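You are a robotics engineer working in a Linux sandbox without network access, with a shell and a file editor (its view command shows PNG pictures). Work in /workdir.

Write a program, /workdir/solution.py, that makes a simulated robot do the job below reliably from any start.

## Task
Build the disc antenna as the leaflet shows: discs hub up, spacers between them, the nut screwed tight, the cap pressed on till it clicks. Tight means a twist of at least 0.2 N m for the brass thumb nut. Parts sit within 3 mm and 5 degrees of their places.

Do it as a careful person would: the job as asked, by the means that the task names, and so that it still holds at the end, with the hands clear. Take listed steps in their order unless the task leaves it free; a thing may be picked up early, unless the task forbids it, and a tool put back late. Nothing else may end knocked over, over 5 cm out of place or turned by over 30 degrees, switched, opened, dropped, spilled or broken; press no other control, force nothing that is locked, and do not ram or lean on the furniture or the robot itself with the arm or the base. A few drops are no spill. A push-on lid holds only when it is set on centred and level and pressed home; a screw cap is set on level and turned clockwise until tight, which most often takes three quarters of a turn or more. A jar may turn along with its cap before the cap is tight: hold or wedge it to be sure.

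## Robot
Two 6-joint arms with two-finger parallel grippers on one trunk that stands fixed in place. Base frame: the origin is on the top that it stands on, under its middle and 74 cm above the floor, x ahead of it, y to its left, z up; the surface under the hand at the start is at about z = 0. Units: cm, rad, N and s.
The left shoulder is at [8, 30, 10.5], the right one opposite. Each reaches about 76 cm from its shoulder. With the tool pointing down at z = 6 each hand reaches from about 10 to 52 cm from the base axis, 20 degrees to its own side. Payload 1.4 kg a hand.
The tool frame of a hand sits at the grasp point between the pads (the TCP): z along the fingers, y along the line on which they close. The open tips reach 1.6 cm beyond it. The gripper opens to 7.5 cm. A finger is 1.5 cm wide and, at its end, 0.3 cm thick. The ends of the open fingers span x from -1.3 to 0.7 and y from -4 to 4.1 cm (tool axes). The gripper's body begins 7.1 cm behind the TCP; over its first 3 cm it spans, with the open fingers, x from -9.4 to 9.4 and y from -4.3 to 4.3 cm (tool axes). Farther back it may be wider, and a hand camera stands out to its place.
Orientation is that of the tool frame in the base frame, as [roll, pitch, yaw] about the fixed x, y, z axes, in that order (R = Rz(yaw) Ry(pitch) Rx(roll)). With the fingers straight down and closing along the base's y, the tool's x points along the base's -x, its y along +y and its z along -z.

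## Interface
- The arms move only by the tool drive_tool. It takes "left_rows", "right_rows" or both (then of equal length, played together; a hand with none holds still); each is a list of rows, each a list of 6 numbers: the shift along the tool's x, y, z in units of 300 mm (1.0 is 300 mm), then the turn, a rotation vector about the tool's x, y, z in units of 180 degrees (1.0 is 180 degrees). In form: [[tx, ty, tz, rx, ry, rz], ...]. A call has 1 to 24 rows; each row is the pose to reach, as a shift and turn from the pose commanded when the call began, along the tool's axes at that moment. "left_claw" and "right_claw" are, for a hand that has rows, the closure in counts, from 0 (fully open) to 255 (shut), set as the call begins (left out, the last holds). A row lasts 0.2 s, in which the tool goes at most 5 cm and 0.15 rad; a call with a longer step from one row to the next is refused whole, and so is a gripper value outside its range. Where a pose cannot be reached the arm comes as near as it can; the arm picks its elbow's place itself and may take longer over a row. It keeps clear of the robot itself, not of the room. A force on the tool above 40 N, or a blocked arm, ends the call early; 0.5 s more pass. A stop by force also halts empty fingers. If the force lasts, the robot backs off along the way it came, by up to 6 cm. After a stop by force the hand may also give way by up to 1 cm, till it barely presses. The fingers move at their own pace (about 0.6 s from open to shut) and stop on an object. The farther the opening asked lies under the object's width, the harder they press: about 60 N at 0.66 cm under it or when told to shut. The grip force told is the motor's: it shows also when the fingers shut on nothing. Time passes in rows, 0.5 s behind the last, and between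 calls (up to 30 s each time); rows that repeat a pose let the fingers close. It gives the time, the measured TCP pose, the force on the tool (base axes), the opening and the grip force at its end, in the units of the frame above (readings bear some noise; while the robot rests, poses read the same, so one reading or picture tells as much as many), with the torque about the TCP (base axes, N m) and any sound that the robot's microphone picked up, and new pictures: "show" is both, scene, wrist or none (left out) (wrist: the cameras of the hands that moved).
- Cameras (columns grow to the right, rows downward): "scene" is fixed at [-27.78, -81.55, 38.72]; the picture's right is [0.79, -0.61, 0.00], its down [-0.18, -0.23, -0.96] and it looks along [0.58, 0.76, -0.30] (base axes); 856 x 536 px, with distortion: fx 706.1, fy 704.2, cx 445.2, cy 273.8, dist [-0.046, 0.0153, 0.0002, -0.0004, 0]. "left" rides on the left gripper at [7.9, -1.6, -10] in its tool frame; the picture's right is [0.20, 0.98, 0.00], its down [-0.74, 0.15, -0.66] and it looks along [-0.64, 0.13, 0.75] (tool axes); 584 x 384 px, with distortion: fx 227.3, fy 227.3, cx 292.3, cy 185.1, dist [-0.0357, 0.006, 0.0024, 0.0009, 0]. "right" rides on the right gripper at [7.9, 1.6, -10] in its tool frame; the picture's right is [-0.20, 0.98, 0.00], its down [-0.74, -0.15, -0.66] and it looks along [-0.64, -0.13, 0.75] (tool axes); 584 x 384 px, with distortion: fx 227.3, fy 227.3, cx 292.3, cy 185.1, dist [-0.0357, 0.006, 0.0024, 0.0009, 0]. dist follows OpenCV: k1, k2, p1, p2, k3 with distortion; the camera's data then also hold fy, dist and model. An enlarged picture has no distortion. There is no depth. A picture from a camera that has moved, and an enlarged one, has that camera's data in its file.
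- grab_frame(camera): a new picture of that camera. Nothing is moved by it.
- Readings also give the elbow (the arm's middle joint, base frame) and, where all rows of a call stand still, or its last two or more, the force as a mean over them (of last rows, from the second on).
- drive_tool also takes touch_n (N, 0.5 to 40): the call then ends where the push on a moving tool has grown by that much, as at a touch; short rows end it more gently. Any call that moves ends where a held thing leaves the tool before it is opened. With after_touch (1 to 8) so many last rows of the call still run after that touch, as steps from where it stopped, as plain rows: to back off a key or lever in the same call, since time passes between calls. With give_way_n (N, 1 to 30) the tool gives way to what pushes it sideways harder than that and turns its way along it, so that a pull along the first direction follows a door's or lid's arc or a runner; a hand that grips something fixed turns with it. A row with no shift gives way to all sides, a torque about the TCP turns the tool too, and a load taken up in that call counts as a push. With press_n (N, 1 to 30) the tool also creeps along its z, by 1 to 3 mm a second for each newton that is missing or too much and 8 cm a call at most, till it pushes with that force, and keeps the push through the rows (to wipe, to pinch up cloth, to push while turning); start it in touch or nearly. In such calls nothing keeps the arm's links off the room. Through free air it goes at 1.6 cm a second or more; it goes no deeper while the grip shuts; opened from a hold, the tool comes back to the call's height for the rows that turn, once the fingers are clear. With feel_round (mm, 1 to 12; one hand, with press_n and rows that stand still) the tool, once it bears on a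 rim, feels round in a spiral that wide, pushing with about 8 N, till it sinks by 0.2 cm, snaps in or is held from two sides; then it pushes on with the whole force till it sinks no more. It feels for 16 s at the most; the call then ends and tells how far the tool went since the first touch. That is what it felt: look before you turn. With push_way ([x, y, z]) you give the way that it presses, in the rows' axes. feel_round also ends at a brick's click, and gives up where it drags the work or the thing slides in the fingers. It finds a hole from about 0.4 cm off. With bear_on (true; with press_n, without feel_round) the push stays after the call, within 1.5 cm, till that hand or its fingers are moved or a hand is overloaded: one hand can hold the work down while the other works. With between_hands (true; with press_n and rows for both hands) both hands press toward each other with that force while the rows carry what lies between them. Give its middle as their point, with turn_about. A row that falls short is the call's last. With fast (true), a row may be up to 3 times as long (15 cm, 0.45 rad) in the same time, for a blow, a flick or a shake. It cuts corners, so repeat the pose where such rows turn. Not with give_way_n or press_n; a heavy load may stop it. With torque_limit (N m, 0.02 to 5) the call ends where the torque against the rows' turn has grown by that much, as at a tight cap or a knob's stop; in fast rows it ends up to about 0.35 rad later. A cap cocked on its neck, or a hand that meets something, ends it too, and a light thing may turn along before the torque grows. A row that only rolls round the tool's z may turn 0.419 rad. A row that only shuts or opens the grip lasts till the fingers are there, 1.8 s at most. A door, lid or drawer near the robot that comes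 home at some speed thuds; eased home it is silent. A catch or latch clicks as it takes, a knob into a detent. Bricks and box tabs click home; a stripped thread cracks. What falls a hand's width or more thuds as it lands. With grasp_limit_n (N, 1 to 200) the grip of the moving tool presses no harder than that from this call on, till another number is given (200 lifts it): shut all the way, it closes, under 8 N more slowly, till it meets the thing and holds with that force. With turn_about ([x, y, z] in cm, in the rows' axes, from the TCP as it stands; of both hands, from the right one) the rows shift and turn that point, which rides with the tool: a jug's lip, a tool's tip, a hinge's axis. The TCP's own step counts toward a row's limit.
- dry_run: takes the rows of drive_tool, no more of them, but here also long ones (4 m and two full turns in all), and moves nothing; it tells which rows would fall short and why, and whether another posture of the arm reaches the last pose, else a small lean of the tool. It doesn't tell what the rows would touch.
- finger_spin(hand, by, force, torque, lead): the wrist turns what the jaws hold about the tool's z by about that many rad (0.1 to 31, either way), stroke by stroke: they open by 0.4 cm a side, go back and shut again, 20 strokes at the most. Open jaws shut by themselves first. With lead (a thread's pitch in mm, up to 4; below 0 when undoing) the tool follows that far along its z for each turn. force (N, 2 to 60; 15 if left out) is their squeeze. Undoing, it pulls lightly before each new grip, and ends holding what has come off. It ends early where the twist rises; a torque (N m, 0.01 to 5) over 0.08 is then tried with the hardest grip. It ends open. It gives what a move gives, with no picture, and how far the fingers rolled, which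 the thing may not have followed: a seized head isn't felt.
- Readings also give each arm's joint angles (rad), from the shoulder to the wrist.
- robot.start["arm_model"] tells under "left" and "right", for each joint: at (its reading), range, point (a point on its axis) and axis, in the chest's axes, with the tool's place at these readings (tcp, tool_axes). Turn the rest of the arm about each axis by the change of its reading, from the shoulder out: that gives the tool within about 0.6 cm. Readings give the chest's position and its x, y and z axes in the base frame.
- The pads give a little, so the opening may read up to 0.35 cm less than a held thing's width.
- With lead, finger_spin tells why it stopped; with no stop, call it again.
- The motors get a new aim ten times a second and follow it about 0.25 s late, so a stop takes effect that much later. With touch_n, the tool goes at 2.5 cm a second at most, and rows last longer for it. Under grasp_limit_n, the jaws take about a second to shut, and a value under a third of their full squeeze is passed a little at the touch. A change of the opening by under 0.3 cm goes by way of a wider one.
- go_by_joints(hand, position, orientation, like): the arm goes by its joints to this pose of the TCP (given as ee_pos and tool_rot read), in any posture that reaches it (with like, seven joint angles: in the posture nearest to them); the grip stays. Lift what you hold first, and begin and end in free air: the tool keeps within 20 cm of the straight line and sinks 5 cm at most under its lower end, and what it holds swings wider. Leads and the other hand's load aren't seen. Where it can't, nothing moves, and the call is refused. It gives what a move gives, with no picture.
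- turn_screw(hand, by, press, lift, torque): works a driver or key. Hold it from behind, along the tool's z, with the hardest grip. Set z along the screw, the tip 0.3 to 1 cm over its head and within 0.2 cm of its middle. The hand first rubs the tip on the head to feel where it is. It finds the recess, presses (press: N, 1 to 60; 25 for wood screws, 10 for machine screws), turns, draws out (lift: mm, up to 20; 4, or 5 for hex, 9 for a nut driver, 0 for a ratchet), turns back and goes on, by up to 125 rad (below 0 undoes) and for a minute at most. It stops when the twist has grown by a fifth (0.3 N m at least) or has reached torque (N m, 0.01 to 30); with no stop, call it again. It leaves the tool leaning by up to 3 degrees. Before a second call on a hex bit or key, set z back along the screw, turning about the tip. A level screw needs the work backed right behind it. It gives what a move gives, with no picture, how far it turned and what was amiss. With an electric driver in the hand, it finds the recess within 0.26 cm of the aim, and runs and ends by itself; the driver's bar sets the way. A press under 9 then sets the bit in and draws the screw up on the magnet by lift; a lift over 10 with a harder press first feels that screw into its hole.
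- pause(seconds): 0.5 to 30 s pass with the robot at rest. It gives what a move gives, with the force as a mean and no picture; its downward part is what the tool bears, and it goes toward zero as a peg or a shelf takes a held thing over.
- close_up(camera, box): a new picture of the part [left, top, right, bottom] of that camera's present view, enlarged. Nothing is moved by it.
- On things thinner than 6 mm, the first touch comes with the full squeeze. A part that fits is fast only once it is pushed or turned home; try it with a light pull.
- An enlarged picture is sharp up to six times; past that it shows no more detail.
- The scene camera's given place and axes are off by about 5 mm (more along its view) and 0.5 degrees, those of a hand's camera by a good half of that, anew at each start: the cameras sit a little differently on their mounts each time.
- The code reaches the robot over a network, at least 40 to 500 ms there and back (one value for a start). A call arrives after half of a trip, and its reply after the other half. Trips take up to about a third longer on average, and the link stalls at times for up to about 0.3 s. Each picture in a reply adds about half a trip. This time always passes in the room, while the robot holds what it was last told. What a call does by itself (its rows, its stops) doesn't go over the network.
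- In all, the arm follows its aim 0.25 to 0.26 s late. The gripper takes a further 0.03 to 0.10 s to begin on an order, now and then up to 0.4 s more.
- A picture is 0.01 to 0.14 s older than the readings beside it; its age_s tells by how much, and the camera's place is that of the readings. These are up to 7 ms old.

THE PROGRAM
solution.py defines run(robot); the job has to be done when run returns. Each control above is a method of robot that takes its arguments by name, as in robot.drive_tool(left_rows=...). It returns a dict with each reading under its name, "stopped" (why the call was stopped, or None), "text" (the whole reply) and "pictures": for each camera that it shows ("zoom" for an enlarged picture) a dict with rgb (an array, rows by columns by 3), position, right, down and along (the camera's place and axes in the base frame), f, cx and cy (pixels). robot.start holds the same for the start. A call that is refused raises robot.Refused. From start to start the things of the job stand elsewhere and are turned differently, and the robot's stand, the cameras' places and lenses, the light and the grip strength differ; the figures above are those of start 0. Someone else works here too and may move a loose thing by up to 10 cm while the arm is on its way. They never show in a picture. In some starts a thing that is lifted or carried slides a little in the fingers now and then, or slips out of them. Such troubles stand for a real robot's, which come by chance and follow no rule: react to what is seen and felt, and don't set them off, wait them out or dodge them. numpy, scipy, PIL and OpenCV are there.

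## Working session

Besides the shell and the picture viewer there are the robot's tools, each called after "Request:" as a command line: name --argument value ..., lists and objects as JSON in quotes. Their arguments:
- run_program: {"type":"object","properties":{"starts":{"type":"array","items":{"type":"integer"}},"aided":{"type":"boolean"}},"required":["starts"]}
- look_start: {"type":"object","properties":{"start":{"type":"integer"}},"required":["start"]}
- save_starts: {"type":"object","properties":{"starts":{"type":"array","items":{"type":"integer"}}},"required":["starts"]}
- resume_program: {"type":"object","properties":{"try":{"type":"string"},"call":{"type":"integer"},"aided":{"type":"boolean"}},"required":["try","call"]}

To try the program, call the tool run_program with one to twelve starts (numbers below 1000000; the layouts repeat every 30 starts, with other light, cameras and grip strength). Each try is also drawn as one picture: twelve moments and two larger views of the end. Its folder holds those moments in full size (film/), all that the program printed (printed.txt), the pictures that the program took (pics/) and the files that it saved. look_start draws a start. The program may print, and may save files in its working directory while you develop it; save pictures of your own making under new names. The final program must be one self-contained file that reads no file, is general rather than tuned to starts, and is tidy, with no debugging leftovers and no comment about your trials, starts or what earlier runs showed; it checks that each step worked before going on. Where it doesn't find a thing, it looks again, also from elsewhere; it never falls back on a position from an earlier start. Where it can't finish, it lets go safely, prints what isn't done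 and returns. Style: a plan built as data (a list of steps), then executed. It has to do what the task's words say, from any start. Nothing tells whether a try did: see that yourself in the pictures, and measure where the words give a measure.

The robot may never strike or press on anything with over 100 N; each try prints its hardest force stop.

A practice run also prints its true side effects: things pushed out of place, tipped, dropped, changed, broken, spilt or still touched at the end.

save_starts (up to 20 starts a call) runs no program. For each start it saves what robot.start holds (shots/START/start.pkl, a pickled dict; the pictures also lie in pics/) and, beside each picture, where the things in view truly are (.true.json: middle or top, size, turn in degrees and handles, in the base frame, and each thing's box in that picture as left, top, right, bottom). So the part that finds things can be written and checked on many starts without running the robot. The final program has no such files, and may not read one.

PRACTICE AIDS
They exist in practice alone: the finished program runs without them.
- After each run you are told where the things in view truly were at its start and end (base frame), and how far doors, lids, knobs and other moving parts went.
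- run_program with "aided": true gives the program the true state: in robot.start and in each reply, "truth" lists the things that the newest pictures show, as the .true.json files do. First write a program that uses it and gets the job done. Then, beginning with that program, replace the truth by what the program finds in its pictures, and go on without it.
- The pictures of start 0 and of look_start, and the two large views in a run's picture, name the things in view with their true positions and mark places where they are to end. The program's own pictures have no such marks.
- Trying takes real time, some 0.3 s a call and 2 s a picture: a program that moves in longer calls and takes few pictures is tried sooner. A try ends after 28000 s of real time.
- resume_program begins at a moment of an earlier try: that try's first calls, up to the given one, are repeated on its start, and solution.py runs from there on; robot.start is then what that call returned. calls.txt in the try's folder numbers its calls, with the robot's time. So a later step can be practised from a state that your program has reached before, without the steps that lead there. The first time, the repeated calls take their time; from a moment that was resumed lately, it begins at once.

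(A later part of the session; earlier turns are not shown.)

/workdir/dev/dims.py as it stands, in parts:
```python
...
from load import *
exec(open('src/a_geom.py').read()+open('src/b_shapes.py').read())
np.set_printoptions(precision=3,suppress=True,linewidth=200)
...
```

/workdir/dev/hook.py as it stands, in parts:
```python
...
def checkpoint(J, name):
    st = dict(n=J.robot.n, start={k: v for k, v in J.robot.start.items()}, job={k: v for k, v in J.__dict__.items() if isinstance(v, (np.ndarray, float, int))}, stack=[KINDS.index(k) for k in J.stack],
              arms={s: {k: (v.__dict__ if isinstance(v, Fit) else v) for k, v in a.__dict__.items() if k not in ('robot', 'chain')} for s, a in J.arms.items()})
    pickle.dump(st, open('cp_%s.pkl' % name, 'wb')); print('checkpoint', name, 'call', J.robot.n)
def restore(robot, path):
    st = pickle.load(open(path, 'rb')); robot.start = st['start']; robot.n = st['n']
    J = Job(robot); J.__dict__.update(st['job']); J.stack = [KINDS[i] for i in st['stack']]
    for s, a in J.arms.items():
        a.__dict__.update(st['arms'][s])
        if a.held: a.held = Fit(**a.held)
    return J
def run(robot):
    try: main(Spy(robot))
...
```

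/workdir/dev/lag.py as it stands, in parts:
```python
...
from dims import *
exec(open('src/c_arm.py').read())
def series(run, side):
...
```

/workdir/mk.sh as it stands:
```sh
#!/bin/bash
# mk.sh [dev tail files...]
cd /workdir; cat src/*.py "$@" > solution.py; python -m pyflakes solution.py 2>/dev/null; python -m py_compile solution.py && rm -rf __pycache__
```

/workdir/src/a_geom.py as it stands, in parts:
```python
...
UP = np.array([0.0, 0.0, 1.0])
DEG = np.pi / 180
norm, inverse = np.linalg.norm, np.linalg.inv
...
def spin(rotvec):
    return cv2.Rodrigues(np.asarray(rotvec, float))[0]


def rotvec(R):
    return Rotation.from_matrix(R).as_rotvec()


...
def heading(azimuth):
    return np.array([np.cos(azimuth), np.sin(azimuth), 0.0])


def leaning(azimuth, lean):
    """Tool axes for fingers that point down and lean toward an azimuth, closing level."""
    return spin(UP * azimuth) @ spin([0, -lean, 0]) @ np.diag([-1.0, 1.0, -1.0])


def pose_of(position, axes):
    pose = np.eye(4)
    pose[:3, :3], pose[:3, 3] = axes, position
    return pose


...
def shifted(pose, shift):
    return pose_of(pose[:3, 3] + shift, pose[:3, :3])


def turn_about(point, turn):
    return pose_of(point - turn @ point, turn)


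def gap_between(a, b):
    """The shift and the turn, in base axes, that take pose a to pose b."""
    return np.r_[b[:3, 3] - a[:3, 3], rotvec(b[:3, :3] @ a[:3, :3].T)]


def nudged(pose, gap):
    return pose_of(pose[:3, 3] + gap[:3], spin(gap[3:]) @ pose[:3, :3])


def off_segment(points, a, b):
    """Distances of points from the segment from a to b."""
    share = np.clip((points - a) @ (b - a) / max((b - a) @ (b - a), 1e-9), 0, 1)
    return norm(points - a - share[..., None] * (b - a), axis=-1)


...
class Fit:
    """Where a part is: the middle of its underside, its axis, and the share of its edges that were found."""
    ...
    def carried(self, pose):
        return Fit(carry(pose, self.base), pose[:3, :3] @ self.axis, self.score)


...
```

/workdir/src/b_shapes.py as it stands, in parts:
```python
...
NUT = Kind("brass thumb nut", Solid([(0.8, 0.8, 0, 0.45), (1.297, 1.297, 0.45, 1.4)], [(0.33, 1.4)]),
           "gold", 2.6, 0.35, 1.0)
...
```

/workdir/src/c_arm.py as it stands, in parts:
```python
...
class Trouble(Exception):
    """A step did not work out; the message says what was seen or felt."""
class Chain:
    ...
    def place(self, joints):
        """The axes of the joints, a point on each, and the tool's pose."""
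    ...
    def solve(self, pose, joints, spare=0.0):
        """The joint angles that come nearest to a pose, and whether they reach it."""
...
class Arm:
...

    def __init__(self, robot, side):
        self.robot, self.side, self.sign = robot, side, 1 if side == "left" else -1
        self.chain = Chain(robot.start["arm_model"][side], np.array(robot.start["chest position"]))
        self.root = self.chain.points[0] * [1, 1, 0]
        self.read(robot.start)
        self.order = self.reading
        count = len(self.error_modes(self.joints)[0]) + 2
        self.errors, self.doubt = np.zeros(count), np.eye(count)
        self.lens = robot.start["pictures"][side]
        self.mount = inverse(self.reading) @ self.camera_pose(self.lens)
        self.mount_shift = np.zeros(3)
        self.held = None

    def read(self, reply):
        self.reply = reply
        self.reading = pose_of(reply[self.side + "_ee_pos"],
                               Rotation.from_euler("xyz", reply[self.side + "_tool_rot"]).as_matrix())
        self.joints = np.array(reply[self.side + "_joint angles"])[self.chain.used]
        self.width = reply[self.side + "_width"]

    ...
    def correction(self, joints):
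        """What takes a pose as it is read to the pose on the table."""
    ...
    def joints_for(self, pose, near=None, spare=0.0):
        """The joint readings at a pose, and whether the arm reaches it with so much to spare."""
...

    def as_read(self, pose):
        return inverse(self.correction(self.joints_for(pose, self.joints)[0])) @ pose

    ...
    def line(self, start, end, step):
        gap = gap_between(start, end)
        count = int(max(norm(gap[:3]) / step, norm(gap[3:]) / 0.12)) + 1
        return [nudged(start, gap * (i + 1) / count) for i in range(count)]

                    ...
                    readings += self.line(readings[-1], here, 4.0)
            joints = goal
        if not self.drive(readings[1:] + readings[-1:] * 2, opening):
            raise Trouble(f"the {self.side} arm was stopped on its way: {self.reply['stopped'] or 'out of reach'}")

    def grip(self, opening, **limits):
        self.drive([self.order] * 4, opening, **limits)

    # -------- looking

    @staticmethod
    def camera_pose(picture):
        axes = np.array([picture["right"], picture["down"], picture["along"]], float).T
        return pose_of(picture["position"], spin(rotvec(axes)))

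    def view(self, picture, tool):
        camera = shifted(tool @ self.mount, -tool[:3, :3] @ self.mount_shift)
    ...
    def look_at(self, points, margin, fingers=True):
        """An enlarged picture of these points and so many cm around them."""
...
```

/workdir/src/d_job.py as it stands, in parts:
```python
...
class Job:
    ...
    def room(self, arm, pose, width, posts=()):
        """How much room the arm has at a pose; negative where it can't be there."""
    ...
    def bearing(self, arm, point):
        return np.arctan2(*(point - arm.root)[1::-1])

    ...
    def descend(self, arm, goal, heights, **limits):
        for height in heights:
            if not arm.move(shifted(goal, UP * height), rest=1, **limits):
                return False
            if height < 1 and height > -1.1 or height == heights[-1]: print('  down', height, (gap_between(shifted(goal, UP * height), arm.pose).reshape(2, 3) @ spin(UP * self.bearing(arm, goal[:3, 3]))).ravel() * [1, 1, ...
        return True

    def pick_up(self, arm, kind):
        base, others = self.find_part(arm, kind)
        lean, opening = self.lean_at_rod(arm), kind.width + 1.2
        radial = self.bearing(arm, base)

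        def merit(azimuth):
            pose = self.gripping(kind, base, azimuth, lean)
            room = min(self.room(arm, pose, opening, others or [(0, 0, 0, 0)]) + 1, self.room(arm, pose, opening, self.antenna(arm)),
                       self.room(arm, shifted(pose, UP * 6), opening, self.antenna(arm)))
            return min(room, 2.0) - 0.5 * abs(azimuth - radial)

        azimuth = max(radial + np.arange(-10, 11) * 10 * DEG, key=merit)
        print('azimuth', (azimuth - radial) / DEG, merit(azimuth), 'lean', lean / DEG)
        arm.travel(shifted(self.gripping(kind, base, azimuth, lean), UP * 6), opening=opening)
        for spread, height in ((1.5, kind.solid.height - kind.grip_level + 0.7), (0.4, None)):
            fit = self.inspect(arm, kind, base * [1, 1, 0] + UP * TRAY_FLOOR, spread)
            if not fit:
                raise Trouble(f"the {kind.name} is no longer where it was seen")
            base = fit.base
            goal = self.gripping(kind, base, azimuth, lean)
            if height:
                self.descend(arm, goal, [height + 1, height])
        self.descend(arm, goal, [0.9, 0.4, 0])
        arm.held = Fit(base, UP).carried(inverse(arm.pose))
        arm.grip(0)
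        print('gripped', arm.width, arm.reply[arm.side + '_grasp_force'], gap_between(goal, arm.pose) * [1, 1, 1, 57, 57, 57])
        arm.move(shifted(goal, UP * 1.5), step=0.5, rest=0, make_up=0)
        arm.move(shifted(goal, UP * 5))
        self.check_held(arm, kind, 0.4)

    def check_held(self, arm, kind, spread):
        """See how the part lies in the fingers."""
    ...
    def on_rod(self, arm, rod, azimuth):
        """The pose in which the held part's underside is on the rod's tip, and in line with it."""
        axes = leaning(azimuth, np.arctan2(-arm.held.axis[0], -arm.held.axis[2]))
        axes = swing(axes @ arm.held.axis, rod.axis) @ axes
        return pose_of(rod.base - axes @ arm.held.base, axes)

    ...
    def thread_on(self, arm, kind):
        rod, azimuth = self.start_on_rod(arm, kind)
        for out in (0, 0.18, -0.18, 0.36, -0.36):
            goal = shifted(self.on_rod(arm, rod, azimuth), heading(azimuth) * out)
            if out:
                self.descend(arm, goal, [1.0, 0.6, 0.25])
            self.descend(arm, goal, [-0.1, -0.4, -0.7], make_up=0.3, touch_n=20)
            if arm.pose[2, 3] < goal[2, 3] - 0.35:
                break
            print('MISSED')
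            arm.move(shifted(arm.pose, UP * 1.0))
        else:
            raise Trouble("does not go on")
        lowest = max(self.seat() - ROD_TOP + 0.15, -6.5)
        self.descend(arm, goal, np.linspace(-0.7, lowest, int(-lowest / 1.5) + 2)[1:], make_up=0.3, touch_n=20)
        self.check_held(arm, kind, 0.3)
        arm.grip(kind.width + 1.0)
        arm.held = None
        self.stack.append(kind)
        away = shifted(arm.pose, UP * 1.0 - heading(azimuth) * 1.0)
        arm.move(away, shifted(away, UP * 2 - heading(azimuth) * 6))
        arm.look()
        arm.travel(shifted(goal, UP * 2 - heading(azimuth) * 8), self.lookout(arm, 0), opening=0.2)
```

Request:
run_program --starts '[9]' --aided true

```text
start 9: the program ran to its end; ended at 188 s after 124 calls; force stops 0; side effects: none; picture: runs/022_start9/film.png
truly, at the start (base frame, cm): antenna foot middle [28.7, 5.8, 10.4], turned 148.0 degrees; large silver disc middle [35.0, 35.4, 1.0], turned -83.0 degrees; short white spacer middle [24.7, -17.1, 1.0], turned -180.0 degrees; copper disc middle [37.4, 25.0, 1.0], turned -83.0 degrees; short white spacer middle [24.1, -25.8, 1.0], turned -91.0 degrees; gold disc middle [23.3, 35.2, 1.0], turned -83.0 degrees; long black spacer middle [24.0, -32.8, 1.4], turned -91.0 degrees; small silver disc middle [23.8, 23.0, 1.0], turned -83.0 degrees; long black spacer middle [30.8, -18.9, 1.4], turned -91.0 degrees; small silver disc middle [26.2, 29.0, 1.0], turned -173.0 degrees; long black spacer middle [30.7, -25.9, 1.4], turned -91.0 degrees; small silver disc middle [38.0, -19.1, 1.0], turned 148.0 degrees; brass thumb nut middle [38.7, -27.2, 1.1], turned -91.0 degrees; red tip cap middle [38.6, -33.4, 1.2], turned -91.0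 degrees; spacer tray middle [31.9, -25.9, 0.6], turned -91.0 degrees; disc tray middle [30.2, 30.0, 0.6], turned -83.0 degrees
truly, at the end (base frame, cm): antenna foot middle [28.7, 5.8, 10.4], turned 148.0 degrees; large silver disc middle [35.0, 35.4, 1.0], turned -83.0 degrees; short white spacer middle [24.7, -17.1, 1.0], turned -180.0 degrees; copper disc middle [37.4, 25.0, 1.0], turned -83.0 degrees; short white spacer middle [24.1, -25.8, 1.0], turned -91.0 degrees; gold disc middle [23.3, 35.2, 1.0], turned -83.0 degrees; long black spacer middle [24.0, -32.8, 1.4], turned -91.0 degrees; small silver disc middle [23.8, 23.0, 1.0], turned -83.0 degrees; long black spacer middle [30.8, -18.9, 1.4], turned -91.0 degrees; small silver disc middle [26.2, 29.0, 1.0], turned -173.0 degrees; long black spacer middle [30.7, -25.9, 1.4], turned -91.0 degrees; small silver disc middle [38.0, -19.1, 1.0], turned 148.0 degrees; brass thumb nut middle [38.7, -27.2, 1.1], turned -91.0 degrees; red tip cap middle [38.6, -33.4, 1.2], turned -91.0 degrees; disc tray middle [30.2, 30.0, 0.6], turned -83.0 degrees; blue test lead middle [33.0, 47.5, 0.3]
0.3   0.4  -0.9  -0.01 |   0.4   0.4  -0.8  -0.01 |   0.5   0.4  -0.5  -0.01
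h -1.8   2.2   0.1   0.9  -0.58 |   2.2   0.1   0.9  -0.58 |   2.2   0.1   1.0  -0.58 |   2.4   0.1   1.2  -0.58
h -1.5   2.3   0.4   0.8  -0.58 |   1.8   0.4   0.8  -0.52 |   1.8   0.4   0.9  -0.52 |   1.9   0.3   1.0  -0.52
h -1.2   2.0   0.9   1.5  -0.58 |   2.0   0.9   1.5  -0.58 |   2.1   1.0   1.5  -0.58 |   2.1   0.5   1.5  -0.58
h -0.9   2.1   0.9   1.6  -0.58 |   1.9   0.9   1.6  -0.58 |   1.9   0.9   1.7  -0.58 |   2.0   0.8   1.8  -0.58
h -0.6   2.1   0.6   1.2  -0.58 |   2.1   0.6   1.2  -0.58 |   2.2   0.5   1.3  -0.58 |   2.3   0.6   1.4  -0.58
h -0.3   1.4   0.7   1.0  -0.58 |   1.8   0.9   1.8  -0.58 |   1.9   0.9   1.8  -0.58 |   2.0   0.8   2.0  -0.64
h -0.0   2.1   1.1   1.5  -0.64 |   2.0   1.1   1.5  -0.64 |   2.0   1.1   1.6  -0.64 |   2.1   1.1   1.7  -0.64
h -0.3   0.5   1.2   1.7  -0.12 |   0.5   1.2   1.6  -0.12
h -0.6  -1.8   1.1  -1.1   0.68 |  -1.8   1.1  -1.1   0.68
h -0.9  -1.6   1.1  -1.4   0.79 |  -1.4   1.1  -1.5   0.68
h -1.2  -1.3   1.1  -2.1   0.79 |  -1.3   1.1  -2.1   0.79
h -1.5  -1.1   0.6  -1.7   0.68 |  -1.0   0.6  -1.7   0.68
h -1.8  -0.9   0.8  -2.3   0.79 |  -0.9   0.8  -2.3   0.79
h -2.1  -1.9   1.1  -1.4   0.79 |  -1.9   1.1  -1.4   0.79
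h -2.4  -1.9   1.2  -1.8   0.79 |  -1.8   1.2  -1.8   0.68
h -2.1   1.0   1.3  -0.2  -0.01 |   1.0   1.3   0.0  -0.01
h -1.8   1.6   1.2   0.2  -0.41 |   1.6   1.2   0.3  -0.41
h -1.5   1.5   1.1   2.0  -0.64 |   1.3   1.0   2.0  -0.64
h -1.2   1.4   0.5   2.5  -0.69 |   1.5   0.8   2.2  -0.58
h -0.9   1.4   0.5   2.0  -0.58 |   1.2   0.4   2.0  -0.58
h -0.6   1.4   0.5   1.7  -0.58 |   1.4   0.8   2.0  -0.58
h -0.3   1.7   1.1   1.3  -0.58 |   1.6   1.2   1.4  -0.58
h -0.0   1.3   0.4   1.8  -0.58 |   1.2   0.3   1.9  -0.58
T -0.3  -0.6   0.7   0.6   0.11 |  -0.6   0.7   0.5   0.11 |  -0.7   0.7   0.5   0.16
T -0.6  -2.1   0.6  -1.2   0.68 |  -2.1   0.5  -1.2   0.68 |  -2.1   0.5  -1.2   0.68
T -0.9  -0.7   0.9  -1.4   0.56 |  -0.6   0.9  -1.5   0.56 |  -0.7   0.9  -1.5   0.56
T -1.2  -0.7   0.8  -2.9   0.79 |  -0.7   0.8  -2.9   0.79 |  -0.8   0.7  -2.9   0.79
T -1.5  -1.4   0.5  -2.9   0.79 |  -1.1   0.5  -2.8   0.79 |  -1.2   0.6  -2.8   0.79
T -1.8  -1.1   0.3  -2.7   0.79 |  -1.1   0.3  -2.7   0.79 |  -1.1   0.3  -2.7   0.79
T -2.1  -1.2   0.4  -2.1   0.79 |  -1.1   0.4  -2.0   0.79 |  -1.2   0.4  -2.0   0.79
T -2.4  -1.0   0.7  -1.6   0.79 |  -0.9   0.7  -1.6   0.68 |  -1.0   0.7  -1.6   0.68
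```

```bash
cd /workdir; python - <<'E'
p='src/c_arm.py'; s=open(p).read()
a=s.index("    def as_read(self, pose):"); b=s.index("    # -------- looking")
s=s[:a]+'''    def send(self, orders, opening=None, **limits):
        """Command these poses in turn. Tells whether nothing stopped the arm."""
        if opening is not None:
            limits[self.side + "_claw"] = int(np.clip(round((7.5 - opening) * 34), 0, 255))
        for first in range(0, len(orders), 24):
            steps = [inverse(self.order) @ pose for pose in orders[first:first + 24]]
            rows = [np.r_[step[:3, 3] / 30, rotvec(step[:3, :3]) / np.pi].tolist() for step in steps]
            self.read(self.robot.drive_tool(**{self.side + "_rows": rows}, **limits))
            if self.reply["stopped"] or "out of reach" in self.reply["text"]:
                self.order, self.aim, self.push = self.reading, self.joints, np.zeros(6)
                return False
            self.order = orders[first:first + 24][-1]
        return True

    def drive(self, path, free, **limits):
        """Go through joint angles, aiming beyond each joint's play. In free air, learn how the joints droop."""
        self.aim = self.joints if free else self.aim
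        orders = [self.order]
        for joints in path:
            self.push = np.clip(self.push + (joints - self.aim) / (0.1 * DEG), -1, 1)
            self.aim = joints
            orders += line(orders[-1], self.chain.place(joints + self.PLAY * self.push + self.droop)[2], 4.8, 0.145)
        arrived = self.send(orders[1:] + orders[-1:], **limits)
        if arrived and free:
            self.droop = self.droop + np.clip(0.4 * (self.aim - self.joints), -0.5 * DEG, 0.5 * DEG)
        return arrived

    def move(self, *poses, step=2.0, free=True, **limits):
        """Go in straight lines."""
        path = [self.joints if free else self.aim]
        for pose in poses:
            start = self.correction(path[-1]) @ self.chain.place(path[-1])[2]
            for waypoint in line(start, pose, step, 0.11):
                path.append(self.joints_for(waypoint, path[-1])[0])
        return self.drive(path[1:], free, **limits)

    def travel(self, *poses, opening=None):
        """Go a long way, turning the joints evenly."""
        path = [self.joints]
        for pose in poses:
            start, goal = path[-1], self.joints_for(pose)[0]
            tools = [self.chain.place(joints)[2] for joints in np.linspace(start, goal, 7)]
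            count = 1.2 * sum(norm(gap_between(a, b).reshape(2, 3), axis=1) for a, b in zip(tools, tools[1:]))
            path += list(np.linspace(start, goal, int((count / [4.0, 0.12]).max()) + 2)[1:])
        if not self.drive(path[1:] + path[-1:], True, opening=opening):
            raise Trouble(f"the {self.side} arm was stopped on its way: {self.reply['stopped'] or 'out of reach'}")

    def grip(self, opening, **limits):
        self.send([self.order] * 4, opening, **limits)

'''+s[b:]
s=s.replace('''        self.order = self.reading
        count''','''        self.order, self.aim, self.push, self.droop = self.reading, self.joints, np.zeros(6), np.zeros(6)
        count''')
s=s.replace('''        self.joints = np.array(reply[self.side + "_joint angles"])[self.chain.used]
''','''        self.joints = self.chain.solve(self.reading, np.array(reply[self.side + "_joint angles"])[self.chain.used])[0]
''')
s=s.replace('''    """

    def __init__(self, robot, side):''','''    """

    PLAY = np.array([0.08, 0.15, 0.2, 0.62, 0.45, 0.5]) * DEG

    def __init__(self, robot, side):''')
open(p,'w').write(s)
p='src/a_geom.py'; s=open(p).read()
s=s.replace('''def off_segment(''','''def line(start, end, step, turn):
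    """Poses from after start up to end, at most a step and a turn apart."""
    gap = gap_between(start, end)
    count = int(max(norm(gap[:3]) / step, norm(gap[3:]) / turn)) + 1
    return [nudged(start, gap * (i + 1) / count) for i in range(count)]


def off_segment(''')
open(p,'w').write(s)
p='src/d_job.py'; s=open(p).read()
s=s.replace("shifted(goal, UP * height), rest=1, **limits)","shifted(goal, UP * height), **limits)")
s=s.replace("step=0.5, rest=0, make_up=0)","step=0.5, free=False)").replace("make_up=0.3","free=False")
open(p,'w').write(s)
p='dev/hook.py'; s=open(p).read()
s=s.replace("        if a.held: a.held = Fit(**a.held)\n","        if a.held: a.held = Fit(**a.held)\n        if 'aim' not in st['arms'][s]: a.read(a.reply); a.aim = a.chain.solve(a.order, a.joints)[0]\n")
open(p,'w').write(s)
E
cat > dev/e11.py <<'E'
def main(robot):
    J = Job(robot); R = J.arms['right']
    az = 0.5; F = spin(UP * az)
    c = R.root + heading(az) * 42 + UP * 19.5
    P = pose_of(c, leaning(az, 35 * DEG))
    R.travel(shifted(P, -heading(az) * 12), opening=0.2)
    def show(tag, g): print(tag, (gap_between(g, R.pose).reshape(2, 3) @ F).ravel() * [10, 10, 10, 57, 57, 57], 'droop', R.droop / DEG, 'T', R.reply['right_wrist_torque'] @ F, 'F', R.reply['right_force'] @ F)
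    P = shifted(P, -heading(az) * 6); c = P[:3, 3]
    for h in (0, -.3, -.6, -.9, -.6, -.3, -.6, -.5, -.4, -.5, -.5, -.5):
        g = shifted(P, UP * h); R.move(g); show('h %4.1f' % h, g)
    for d in ([.2, 0, 0], [0, .2, 0], [0, -.2, 0], [-.2, 0, 0], [0, 0, 0]):
        g = shifted(P, F @ d); R.move(g); show('d %s' % d, g)
    for a in (15, 30, 45, 30, 15, 0, -15, -30, -45, -30):
        g = turn_about(c, spin(UP * a * DEG)) @ P; R.move(g, free=False); show('a %3d' % a, g)
E
./mk.sh dev/hook.py dev/e11.py
```

```text
(no output)
```

Request:
run_program --starts '[9]' --aided true

```text
start 9: the program ran to its end; ended at 37 s after 28 calls; force stops 0; side effects: none; picture: runs/023_start9/film.png
truly, at the start (base frame, cm): antenna foot middle [28.7, 5.8, 10.4], turned 148.0 degrees; large silver disc middle [35.0, 35.4, 1.0], turned -83.0 degrees; short white spacer middle [24.7, -17.1, 1.0], turned -180.0 degrees; copper disc middle [37.4, 25.0, 1.0], turned -83.0 degrees; short white spacer middle [24.1, -25.8, 1.0], turned -91.0 degrees; gold disc middle [23.3, 35.2, 1.0], turned -83.0 degrees; long black spacer middle [24.0, -32.8, 1.4], turned -91.0 degrees; small silver disc middle [23.8, 23.0, 1.0], turned -83.0 degrees; long black spacer middle [30.8, -18.9, 1.4], turned -91.0 degrees; small silver disc middle [26.2, 29.0, 1.0], turned -173.0 degrees; long black spacer middle [30.7, -25.9, 1.4], turned -91.0 degrees; small silver disc middle [38.0, -19.1, 1.0], turned 148.0 degrees; brass thumb nut middle [38.7, -27.2, 1.1], turned -91.0 degrees; red tip cap middle [38.6, -33.4, 1.2], turned -91.0 degrees; spacer tray middle [31.9, -25.9, 0.6], turned -91.0 degrees; disc tray middle [30.2, 30.0, 0.6], turned -83.0 degrees
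truly, at the end (base frame, cm): antenna foot middle [28.7, 5.8, 10.4], turned 148.0 degrees; large silver disc middle [35.0, 35.4, 1.0], turned -83.0 degrees; short white spacer middle [24.7, -17.1, 1.0], turned -180.0 degrees; copper disc middle [37.4, 25.0, 1.0], turned -83.0 degrees; short white spacer middle [24.1, -25.8, 1.0], turned -91.0 degrees; gold disc middle [23.3, 35.2, 1.0], turned -83.0 degrees; long black spacer middle [24.0, -32.8, 1.4], turned -91.0 degrees; small silver disc middle [23.8, 23.0, 1.0], turned -83.0 degrees; long black spacer middle [30.8, -18.9, 1.4], turned -91.0 degrees; small silver disc middle [26.2, 29.0, 1.0], turned -173.0 degrees; long black spacer middle [30.7, -25.9, 1.4], turned -91.0 degrees; small silver disc middle [38.0, -19.1, 1.0], turned 148.0 degrees; brass thumb nut middle [38.7, -27.2, 1.1], turned -91.0 degrees; red tip cap middle [38.6, -33.4, 1.2], turned -91.0 degrees; disc tray middle [30.2, 30.0, 0.6], turned -83.0 degrees; blue test lead middle [33.0, 47.5, 0.3]
.11 -0.02] droop [ 0.08 -0.03  0.03 -0.02 -0.04  0.05] T [-0.01 -0.1   0.05] F [-6.74  0.38 -5.1 ]
h -0.5 [-0.29  0.16 -0.5  -0.02  0.11  0.02] droop [ 0.07 -0.04  0.01 -0.04 -0.05  0.05] T [-0.01  0.09  0.1 ] F [ 6.01 -0.89  3.9 ]
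h -0.5 [-0.2   0.12 -0.5  -0.02  0.11  0.02] droop [ 0.06 -0.05 -0.   -0.05 -0.05  0.05] T [-0.02  0.08  0.04] F [ 2.75 -0.59  0.5 ]
h -0.5 [ 0.2   0.01 -0.1   0.17 -0.12 -0.02] droop [ 0.09 -0.02 -0.06  0.03  0.02  0.03] T [-0.02  0.05  0.03] F [ 2.74 -0.82  1.3 ]
d [0.2, 0, 0] [ 0.6   0.64  1.8  -0.07 -0.29  0.1 ] droop [ 0.03  0.    0.03  0.03 -0.02  0.03] T [ 0.   -0.08  0.05] F [-5.09  0.27 -5.  ]
d [0, 0.2, 0] [-1.32  0.44 -1.4  -0.08  0.39  0.27] droop [ 0.   -0.   -0.03 -0.06  0.    0.11] T [ 0.05 -0.05  0.09] F [ 5.97 -2.01  2.6 ]
d [0, -0.2, 0] [-0.21 -0.61 -0.2   0.07  0.11 -0.37] droop [ 0.04 -0.02 -0.01 -0.1  -0.04  0.  ] T [-0.01  0.09 -0.07] F [ 1.8   1.41 -1.6 ]
d [-0.2, 0, 0] [ 0.96  0.46  0.    0.02 -0.12  0.05] droop [ 0.01 -0.06  0.01 -0.03 -0.04 -0.01] T [0.02 0.07 0.  ] F [-4.54 -0.6  -4.6 ]
d [0, 0, 0] [ 0.62  0.36  0.3  -0.07 -0.18  0.1 ] droop [-0.03 -0.05 -0.    0.04 -0.06  0.01] T [ 0.03 -0.04 -0.04] F [-5.48 -0.43 -4.7 ]
a  15 [ 0.83  0.12  0.7   0.05 -0.29 -0.37] droop [-0.03 -0.05 -0.    0.04 -0.06  0.01] T [-0.03 -0.06 -0.1 ] F [-4.7  1.2 -5.1]
a  30 [ 0.38 -0.08  1.1  -0.06 -0.04 -0.51] droop [-0.03 -0.05 -0.    0.04 -0.06  0.01] T [-0.09 -0.09 -0.09] F [-3.29  0.66 -3.  ]
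a  45 [-0.01 -0.79  1.2  -0.07 -0.24 -0.48] droop [-0.03 -0.05 -0.    0.04 -0.06  0.01] T [-0.08 -0.02 -0.1 ] F [-5.06  2.42 -4.4 ]
a  30 [-0.07 -0.07 -0.3   0.14 -0.19  0.36] droop [-0.03 -0.05 -0.    0.04 -0.06  0.01] T [0.03 0.06 0.1 ] F [ 6.5  -1.04  4.1 ]
a  15 [ 0.25  0.1  -0.2   0.15 -0.09  0.3 ] droop [-0.03 -0.05 -0.    0.04 -0.06  0.01] T [0.03 0.06 0.11] F [ 5.83 -2.05  4.2 ]
a   0 [-1.04  0.24 -0.7   0.17 -0.01  0.49] droop [-0.03 -0.05 -0.    0.04 -0.06  0.01] T [0.04 0.11 0.1 ] F [ 4.82 -0.35  3.2 ]
a -15 [-0.3   0.97  0.8   0.16 -0.05  0.37] droop [-0.03 -0.05 -0.    0.04 -0.06  0.01] T [ 0.04 -0.05  0.11] F [-6.48 -1.02 -4.5 ]
a -30 [-0.32  0.52  1.1  -0.11 -0.15  0.33] droop [-0.03 -0.05 -0.    0.04 -0.06  0.01] T [ 0.04 -0.05  0.13] F [-1.73 -2.13 -0.8 ]
a -45 [-0.53  0.75  0.9   0.19 -0.04  0.39] droop [-0.03 -0.05 -0.    0.04 -0.06  0.01] T [ 0.08 -0.06  0.09] F [-4.85 -1.79 -3.1 ]
a -30 [-0.57 -0.36  0.   -0.07  0.03 -0.28] droop [-0.03 -0.05 -0.    0.04 -0.06  0.01] T [-0.02  0.06 -0.08] F [5.11 1.43 4.3 ]
```

```bash
cd /workdir; cat > dev/e9.py <<'E'
def tell(J, a, tag, az0, look=True):
    r = a.reply; F = spin(UP * az0); n = f = None
    if look:
        v = a.robot.grab_frame(camera='scene')
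        t = {x['name']: x for x in v.get('truth', [])}
        n = t.get('brass thumb nut'); f = t.get('antenna foot')
    held = a.held.carried(a.pose)
    print(tag, 'nut-rod', (held.base - a.rod) @ F, 'tilt', (np.cross(UP, held.axis) @ F / DEG)[:2], 'F', r[a.side + '_force'] @ F, 'T', r[a.side + '_wrist_torque'] @ F, 'w', a.width, '|', n and [n.get(k) for k in ('centre', 'tilt', 'yaw')], f and [f.get(k) for k in ('centre', 'tilt', 'yaw')])
    return n
def main(robot):
    J = restore(robot, '/workdir/runs/018_start9/cp_nut.pkl'); R = J.arms['right']
    az = J.bearing(R, R.rod)
    J.check_held(R, NUT, 0.3)
    goal = shifted(J.on_rod(R, Fit(R.rod, UP), az), heading(az) * -0.1)
    J.descend(R, goal, [1.0, 0.6, 0.25])
    for h in (-0.4, -1.0, -1.6, -2.1, -2.4):
        R.move(shifted(goal, UP * h), free=False); tell(J, R, 'h %.1f' % h, az, False)
    def at(a, h): return turn_about(R.rod, spin(UP * a * DEG)) @ shifted(J.on_rod(R, Fit(R.rod, UP), az), UP * h)
    print([(a, round(J.room(R, at(a, -2.4), 3.4, []), 1)) for a in range(-90, 91, 10)])
    A = 45; h = -2.3
    for a in (-15, -30, -45):
        R.move(at(a, h), free=False); tell(J, R, 'turn %d' % a, az + a * DEG, a == -45)
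    for k in range(6):
        R.grip(3.6); tell(J, R, 'open', az - A * DEG)
        R.move(*[at(a, h) for a in np.linspace(-A, A, 16)[1:]]); R.move(at(A, h))
        tell(J, R, 'back', az + A * DEG, False)
        R.look_at([R.rod + UP * (h + 0.7)], 2.0)
        R.grip(0); tell(J, R, 'shut', az + A * DEG)
        for a0 in (45, 15, -15):
            R.move(*[at(a, h) for a in np.linspace(a0, a0 - 30, 6)[1:]], free=False); tell(J, R, 'turn %d' % (a0 - 30), az + (a0 - 30) * DEG, a0 == -15)
        h -= 0.025
    checkpoint(J, 'set')
E
./mk.sh dev/hook.py dev/e9.py
```

```text
(no output)
```

Request:
resume_program --try "018_start9" --call 522 --aided true

```text
start 9: the program ran to its end; ended at 744 s after 79 calls; force stops 0; side effects: da foot is still touched; picture: runs/024_start9/film.png
truly, at the start (base frame, cm): antenna foot middle [28.7, 5.8, 10.4], turned 148.0 degrees; large silver disc middle [35.0, 35.4, 1.0], turned -83.0 degrees; short white spacer middle [24.7, -17.1, 1.0], turned -180.0 degrees; copper disc middle [37.4, 25.0, 1.0], turned -83.0 degrees; short white spacer middle [24.1, -25.8, 1.0], turned -91.0 degrees; gold disc middle [23.3, 35.2, 1.0], turned -83.0 degrees; long black spacer middle [24.0, -32.8, 1.4], turned -91.0 degrees; small silver disc middle [23.8, 23.0, 1.0], turned -83.0 degrees; long black spacer middle [30.8, -18.9, 1.4], turned -91.0 degrees; small silver disc middle [26.2, 29.0, 1.0], turned -173.0 degrees; long black spacer middle [30.7, -25.9, 1.4], turned -91.0 degrees; small silver disc middle [38.0, -19.1, 1.0], turned 148.0 degrees; brass thumb nut middle [38.7, -27.2, 1.1], turned -91.0 degrees; red tip cap middle [38.6, -33.4, 1.2], turned -91.0 degrees; spacer tray middle [31.9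, -25.9, 0.6], turned -91.0 degrees; disc tray middle [30.2, 30.0, 0.6], turned -83.0 degrees
truly, at the end (base frame, cm): antenna foot middle [28.4, 4.6, 10.6], turned 134.0 degrees; large silver disc middle [28.6, 4.4, 3.4], turned -154.0 degrees; short white spacer middle [28.6, 4.3, 4.6], turned -153.0 degrees; copper disc middle [28.6, 4.5, 5.7], turned -134.0 degrees; short white spacer middle [28.5, 4.5, 6.9], turned -22.0 degrees; gold disc middle [28.4, 4.5, 8.0], turned 158.0 degrees; long black spacer middle [28.4, 4.6, 9.6], turned 7.0 degrees; small silver disc middle [28.3, 4.8, 14.4], turned -155.0 degrees; long black spacer middle [28.2, 4.8, 16.0], turned -71.0 degrees; small silver disc middle [28.3, 4.6, 11.2], turned 98.0 degrees; long black spacer middle [28.3, 4.7, 12.8], turned -46.0 degrees; small silver disc middle [28.1, 4.9, 17.6], turned 170.0 degrees; brass thumb nut middle [37.1, 11.7, 0.7], turned -53.0 degrees; red tip cap middle [38.6, -33.6, 1.2], turned -90.0 degrees; disc tray middle [30.2, 30.0, 0.6], turned -83.0 degrees; blue test plug middle [20.9, 45.5, 0.6], turned 90.0 degrees
 ] T [-0.09  0.02  0.1 ] w 3.64 | [[37.1, 11.7, 0.7], 180, -53.0] [[28.8, 5.0, 10.4], 0, 141.0]
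back nut-rod [-0.14  0.11 -2.4 ] tilt [0.22 0.11] F [ 2.09 -0.75  2.7 ] T [-0.    0.08 -0.09] w 3.64 | None None
shut nut-rod [-0.09  0.19 -2.37] tilt [0.31 0.1 ] F [-5.48  7.91 -1.2 ] T [-0.06 -0.08 -0.07] w 0.53 | [[37.1, 11.7, 0.7], 180, -53.0] [[28.8, 5.0, 10.4], 0, 141.0]
turn 15 nut-rod [ 0.13 -0.12 -2.37] tilt [-0.33 -0.35] F [ 5.63 -4.69  5.5 ] T [0.05 0.09 0.13] w 0.54 | None None
turn -15 nut-rod [ 0.4  -0.45 -2.38] tilt [-1.1  -1.09] F [-5.65 -5.68 -1.3 ] T [0.21 0.   0.18] w 0.5 | None None
turn -45 nut-rod [ 0.55 -0.36 -2.25] tilt [-1.34 -1.54] F [ -1.99 -10.82  -1.5 ] T [0.14 0.08 0.16] w 0.46 | [[37.1, 11.7, 0.7], 180, -53.0] [[28.6, 5.1, 10.5], 1, 141.0]
open nut-rod [ 0.2  -0.14 -2.3 ] tilt [-0.64 -0.95] F [3.04 3.24 4.4 ] T [-0.05 -0.04  0.02] w 3.54 | [[37.1, 11.7, 0.7], 180, -53.0] [[28.8, 5.0, 10.4], 0, 141.0]
back nut-rod [ 0.01  0.13 -2.58] tilt [0.22 0.22] F [ 4.51 -6.68  4.7 ] T [-0.07  0.07  0.  ] w 3.54 | None None
shut nut-rod [-0.06  0.2  -2.63] tilt [0.44 0.09] F [ 4.87 -7.88  4.6 ] T [ 0.04  0.15 -0.05] w 0.54 | [[37.1, 11.7, 0.7], 180, -53.0] [[28.8, 5.0, 10.4], 0, 141.0]
turn 15 nut-rod [ 0.14 -0.14 -2.63] tilt [-0.5  -0.21] F [ 7.98 -3.5   4.1 ] T [0.03 0.1  0.12] w 0.54 | None None
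turn -15 nut-rod [ 0.21 -0.5  -2.62] tilt [-1.04 -0.29] F [-5.48 -4.75 -4.7 ] T [ 0.17 -0.07  0.14] w 0.5 | None None
turn -45 nut-rod [ 0.37 -0.53 -2.45] tilt [-1.4  -0.96] F [ -2.14 -10.08 -10.4 ] T [ 0.13 -0.02  0.17] w 0.44 | [[37.1, 11.7, 0.7], 180, -53.0] [[28.5, 4.9, 10.5], 2, 138.0]
open nut-rod [ 0.23 -0.22 -2.24] tilt [-0.54 -0.89] F [-4.11 -5.88 -5.3 ] T [-0.06 -0.07  0.03] w 3.55 | [[37.1, 11.7, 0.7], 180, -53.0] [[28.8, 4.6, 10.4], 0, 138.0]
back nut-rod [-0.03  0.02 -2.56] tilt [0.22 0.11] F [ 4.3  -6.74  3.9 ] T [ 0.02  0.14 -0.08] w 3.55 | None None
shut nut-rod [ 0.06  0.29 -2.55] tilt [ 0.76 -0.1 ] F [ 4.72 -7.13  5.5 ] T [ 0.1   0.07 -0.06] w 0.39 | [[37.1, 11.7, 0.7], 180, -53.0] [[28.8, 4.6, 10.4], 0, 138.0]
turn 15 nut-rod [ 0.28 -0.21 -2.55] tilt [-0.78 -0.73] F [ 7.56 -3.85  4.7 ] T [0.05 0.13 0.15] w 0.38 | None None
turn -15 nut-rod [ 0.32 -0.62 -2.49] tilt [-1.52 -0.88] F [-1.41 -4.11 -0.4 ] T [ 0.12 -0.06  0.2 ] w 0.36 | None None
turn -45 nut-rod [ 0.54 -0.66 -2.34] tilt [-1.4  -1.76] F [ -0.94 -10.23  -7.8 ] T [0.09 0.06 0.13] w 0.36 | [[37.1, 11.7, 0.7], 180, -53.0] [[28.4, 4.6, 10.6], 3, 134.0]
checkpoint set call 601
```

```bash
cd /workdir; cat $(ls -d runs/* | tail -1)/printed.txt
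```

```text
held score 0.82 [0.66 0.02 1.93] [-0.03 -0.01  0.04] [-0.05  0.26  0.03] 2.47
  down 0.6 [ 0.09  0.02 -0.07 -0.02  0.    0.09] [ 7.68 -0.62  5.2 ]
  down 0.25 [ 0.1  -0.03 -0.02  0.07 -0.05  0.09] [8.41 0.1  5.8 ]
h -0.4 nut-rod [-0.02  0.04 -0.05] tilt [ 0.03 -0.57] F [ 3.3  -0.12  9.4 ] T [-0.02  0.16 -0.01] w 2.45 | None None
h -1.0 nut-rod [ 0.02  0.08 -0.17] tilt [ 0.06 -1.49] F [-1.25  0.26 14.8 ] T [-0.04  0.2   0.  ] w 2.45 | None None
h -1.6 nut-rod [ 0.06  0.06 -0.29] tilt [ 0.01 -2.17] F [-5.6   0.54 18.7 ] T [-0.12  0.23 -0.06] w 2.45 | None None
h -2.1 nut-rod [ 0.18  0.09 -0.63] tilt [ 0.02 -2.68] F [-7.08 -0.31 20.1 ] T [-0.13  0.22 -0.03] w 2.45 | None None
h -2.4 nut-rod [ 0.26  0.03 -0.76] tilt [-0.01 -3.08] F [-7.74 -0.02 20.6 ] T [-0.18  0.25 -0.07] w 2.45 | None None
[(-90, -9.0), (-80, -9.0), (-70, -9.0), (-60, -9.0), (-50, np.float64(9.8)), (-40, np.float64(9.4)), (-30, np.float64(9.7)), (-20, np.float64(10.8)), (-10, np.float64(12.4)), (0, np.float64(13.1)), (10, np.float64(13.7)), (20, np.float64(14.2)), (30, np.float64(14.7)), (40, np.float64(15.0)), (50, np.float64(15.3)), (60, np.float64(15.5)), (70, -9.0), (80, -9.0), (90, -9.0)]
turn -15 nut-rod [ 0.74  0.12 -0.61] tilt [-0.07 -3.43] F [-9.32 -3.18 15.7 ] T [-0.18  0.12  0.1 ] w 2.45 | None None
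turn -30 nut-rod [ 1.11  0.38 -0.78] tilt [ 0.8  -4.02] F [-4.73 -4.22  9.  ] T [-0.12  0.09  0.1 ] w 2.45 | None None
turn -45 nut-rod [ 1.02  0.86 -1.7 ] tilt [ 1.92 -2.84] F [-2.1  -7.02 -6.6 ] T [0.07 0.03 0.09] w 2.44 | [[29.8, 6.9, 19.8], 6, -83.0] [[28.7, 5.8, 10.4], 0, 148.0]
   #536 None ['heard: thud']
open nut-rod [ 0.29  0.07 -2.03] tilt [-0.02 -1.22] F [2.5  2.64 3.5 ] T [-0.02 -0.11  0.03] w 3.56 | [[37.1, 11.7, 0.7], 180, -53.0] [[28.7, 5.8, 10.4], 0, 148.0]
back nut-rod [-0.05  0.17 -2.4 ] tilt [0.22 0.11] F [ 1.79 -3.14  3.7 ] T [-0.04  0.03 -0.09] w 3.56 | None None
shut nut-rod [-0.03  0.07 -2.37] tilt [0.22 0.  ] F [-4.17  5.89  0.9 ] T [ 0.21  0.23 -0.01] w 0.53 | [[37.1, 11.7, 0.7], 180, -53.0] [[28.7, 5.8, 10.4], 0, 148.0]
turn 15 nut-rod [-0.2   0.04 -2.36] tilt [0.18 0.4 ] F [ 4.8  -5.38  7.8 ] T [0.34 0.28 0.17] w 0.53 | None None
turn -15 nut-rod [-0.21 -0.06 -2.36] tilt [-0.26  0.6 ] F [-7.77 -4.45 -1.7 ] T [0.37 0.05 0.16] w 0.53 | None None
turn -45 nut-rod [-0.27 -0.15 -2.28] tilt [-0.46  0.58] F [-3.23 -9.44 -2.4 ] T [0.33 0.29 0.17] w 0.53 | [[37.1, 11.7, 0.7], 180, -53.0] [[28.7, 5.6, 10.4], 0, 145.0]
open nut-rod [-0.09 -0.17 -2.19] tilt [-0.46  0.15] F [-4.44 -5.5  -3.4 ] T [-0.02  0.13  0.05] w 3.53 | [[37.1, 11.7, 0.7], 180, -53.0] [[28.8, 5.5, 10.4], 0, 145.0]
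back nut-rod [ 0.08 -0.03 -2.52] tilt [ 0.08 -0.05] F [ 1.83 -1.51  0.1 ] T [ 0.11  0.02 -0.05] w 3.53 | None None
shut nut-rod [ 0.11  0.09 -2.43] tilt [ 0.21 -0.06] F [ 4.62 -7.62  4.9 ] T [0.26 0.14 0.  ] w 0.54 | [[37.1, 11.7, 0.7], 180, -53.0] [[28.8, 5.5, 10.4], 0, 145.0]
turn 15 nut-rod [ 0.15  0.04 -2.42] tilt [ 0.01 -0.25] F [ 6.87 -3.65  0.8 ] T [0.15 0.06 0.15] w 0.54 | None None
turn -15 nut-rod [ 0.02 -0.17 -2.44] tilt [-0.56 -0.18] F [-0.88 -3.37 -0.6 ] T [ 0.26 -0.05  0.15] w 0.54 | None None
turn -45 nut-rod [ 0.02 -0.25 -2.35] tilt [-0.66 -0.46] F [-2.41 -7.97 -4.7 ] T [0.22 0.03 0.11] w 0.54 | [[37.1, 11.7, 0.7], 180, -53.0] [[28.7, 5.4, 10.4], 1, 144.0]
open nut-rod [-0.03 -0.24 -2.36] tilt [-0.56 -0.47] F [2.52 2.74 2.  ] T [-0.03  0.01  0.05] w 3.54 | [[37.1, 11.7, 0.7], 180, -53.0] [[28.8, 5.3, 10.4], 0, 144.0]
back nut-rod [-0.09  0.16 -2.61] tilt [0.28 0.34] F [ 5.13 -7.63  4.6 ] T [ 0.07  0.11 -0.11] w 3.54 | None None
shut nut-rod [-0.11  0.15 -2.68] tilt [0.29 0.34] F [ 5.05 -8.02  4.9 ] T [ 0.14  0.24 -0.06] w 0.55 | [[37.1, 11.7, 0.7], 180, -53.0] [[28.8, 5.3, 10.4], 0, 144.0]
turn 15 nut-rod [-0.08 -0.05 -2.67] tilt [-0.05  0.54] F [ 7.65 -4.45  2.8 ] T [0.15 0.08 0.16] w 0.55 | None None
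turn -15 nut-rod [-0.15 -0.23 -2.61] tilt [-0.76  0.41] F [ 1.05 -2.42  0.  ] T [ 0.24 -0.04  0.13] w 0.55 | None None
turn -45 nut-rod [-0.08 -0.4  -2.52] tilt [-0.88  0.09] F [-4.11 -9.76 -5.6 ] T [0.3  0.09 0.14] w 0.55 | [[37.1, 11.7, 0.7], 180, -53.0] [[28.6, 5.2, 10.5], 1, 141.0]
open nut-rod [-0.11 -0.27 -2.38] tilt [-0.64 -0.25] F [-2.13 -4.76 -4.1 ] T [-0.09  0.02  0.1 ] w 3.64 | [[37.1, 11.7, 0.7], 180, -53.0] [[28.8, 5.0, 10.4], 0, 141.0]
back nut-rod [-0.14  0.11 -2.4 ] tilt [0.22 0.11] F [ 2.09 -0.75  2.7 ] T [-0.    0.08 -0.09] w 3.64 | None None
shut nut-rod [-0.09  0.19 -2.37] tilt [0.31 0.1 ] F [-5.48  7.91 -1.2 ] T [-0.06 -0.08 -0.07] w 0.53 | [[37.1, 11.7, 0.7], 180, -53.0] [[28.8, 5.0, 10.4], 0, 141.0]
turn 15 nut-rod [ 0.13 -0.12 -2.37] tilt [-0.33 -0.35] F [ 5.63 -4.69  5.5 ] T [0.05 0.09 0.13] w 0.54 | None None
turn -15 nut-rod [ 0.4  -0.45 -2.38] tilt [-1.1  -1.09] F [-5.65 -5.68 -1.3 ] T [0.21 0.   0.18] w 0.5 | None None
turn -45 nut-rod [ 0.55 -0.36 -2.25] tilt [-1.34 -1.54] F [ -1.99 -10.82  -1.5 ] T [0.14 0.08 0.16] w 0.46 | [[37.1, 11.7, 0.7], 180, -53.0] [[28.6, 5.1, 10.5], 1, 141.0]
open nut-rod [ 0.2  -0.14 -2.3 ] tilt [-0.64 -0.95] F [3.04 3.24 4.4 ] T [-0.05 -0.04  0.02] w 3.54 | [[37.1, 11.7, 0.7], 180, -53.0] [[28.8, 5.0, 10.4], 0, 141.0]
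back nut-rod [ 0.01  0.13 -2.58] tilt [0.22 0.22] F [ 4.51 -6.68  4.7 ] T [-0.07  0.07  0.  ] w 3.54 | None None
shut nut-rod [-0.06  0.2  -2.63] tilt [0.44 0.09] F [ 4.87 -7.88  4.6 ] T [ 0.04  0.15 -0.05] w 0.54 | [[37.1, 11.7, 0.7], 180, -53.0] [[28.8, 5.0, 10.4], 0, 141.0]
turn 15 nut-rod [ 0.14 -0.14 -2.63] tilt [-0.5  -0.21] F [ 7.98 -3.5   4.1 ] T [0.03 0.1  0.12] w 0.54 | None None
turn -15 nut-rod [ 0.21 -0.5  -2.62] tilt [-1.04 -0.29] F [-5.48 -4.75 -4.7 ] T [ 0.17 -0.07  0.14] w 0.5 | None None
turn -45 nut-rod [ 0.37 -0.53 -2.45] tilt [-1.4  -0.96] F [ -2.14 -10.08 -10.4 ] T [ 0.13 -0.02  0.17] w 0.44 | [[37.1, 11.7, 0.7], 180, -53.0] [[28.5, 4.9, 10.5], 2, 138.0]
open nut-rod [ 0.23 -0.22 -2.24] tilt [-0.54 -0.89] F [-4.11 -5.88 -5.3 ] T [-0.06 -0.07  0.03] w 3.55 | [[37.1, 11.7, 0.7], 180, -53.0] [[28.8, 4.6, 10.4], 0, 138.0]
back nut-rod [-0.03  0.02 -2.56] tilt [0.22 0.11] F [ 4.3  -6.74  3.9 ] T [ 0.02  0.14 -0.08] w 3.55 | None None
shut nut-rod [ 0.06  0.29 -2.55] tilt [ 0.76 -0.1 ] F [ 4.72 -7.13  5.5 ] T [ 0.1   0.07 -0.06] w 0.39 | [[37.1, 11.7, 0.7], 180, -53.0] [[28.8, 4.6, 10.4], 0, 138.0]
turn 15 nut-rod [ 0.28 -0.21 -2.55] tilt [-0.78 -0.73] F [ 7.56 -3.85  4.7 ] T [0.05 0.13 0.15] w 0.38 | None None
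turn -15 nut-rod [ 0.32 -0.62 -2.49] tilt [-1.52 -0.88] F [-1.41 -4.11 -0.4 ] T [ 0.12 -0.06  0.2 ] w 0.36 | None None
turn -45 nut-rod [ 0.54 -0.66 -2.34] tilt [-1.4  -1.76] F [ -0.94 -10.23  -7.8 ] T [0.09 0.06 0.13] w 0.36 | [[37.1, 11.7, 0.7], 180, -53.0] [[28.4, 4.6, 10.6], 3, 134.0]
checkpoint set call 601
```

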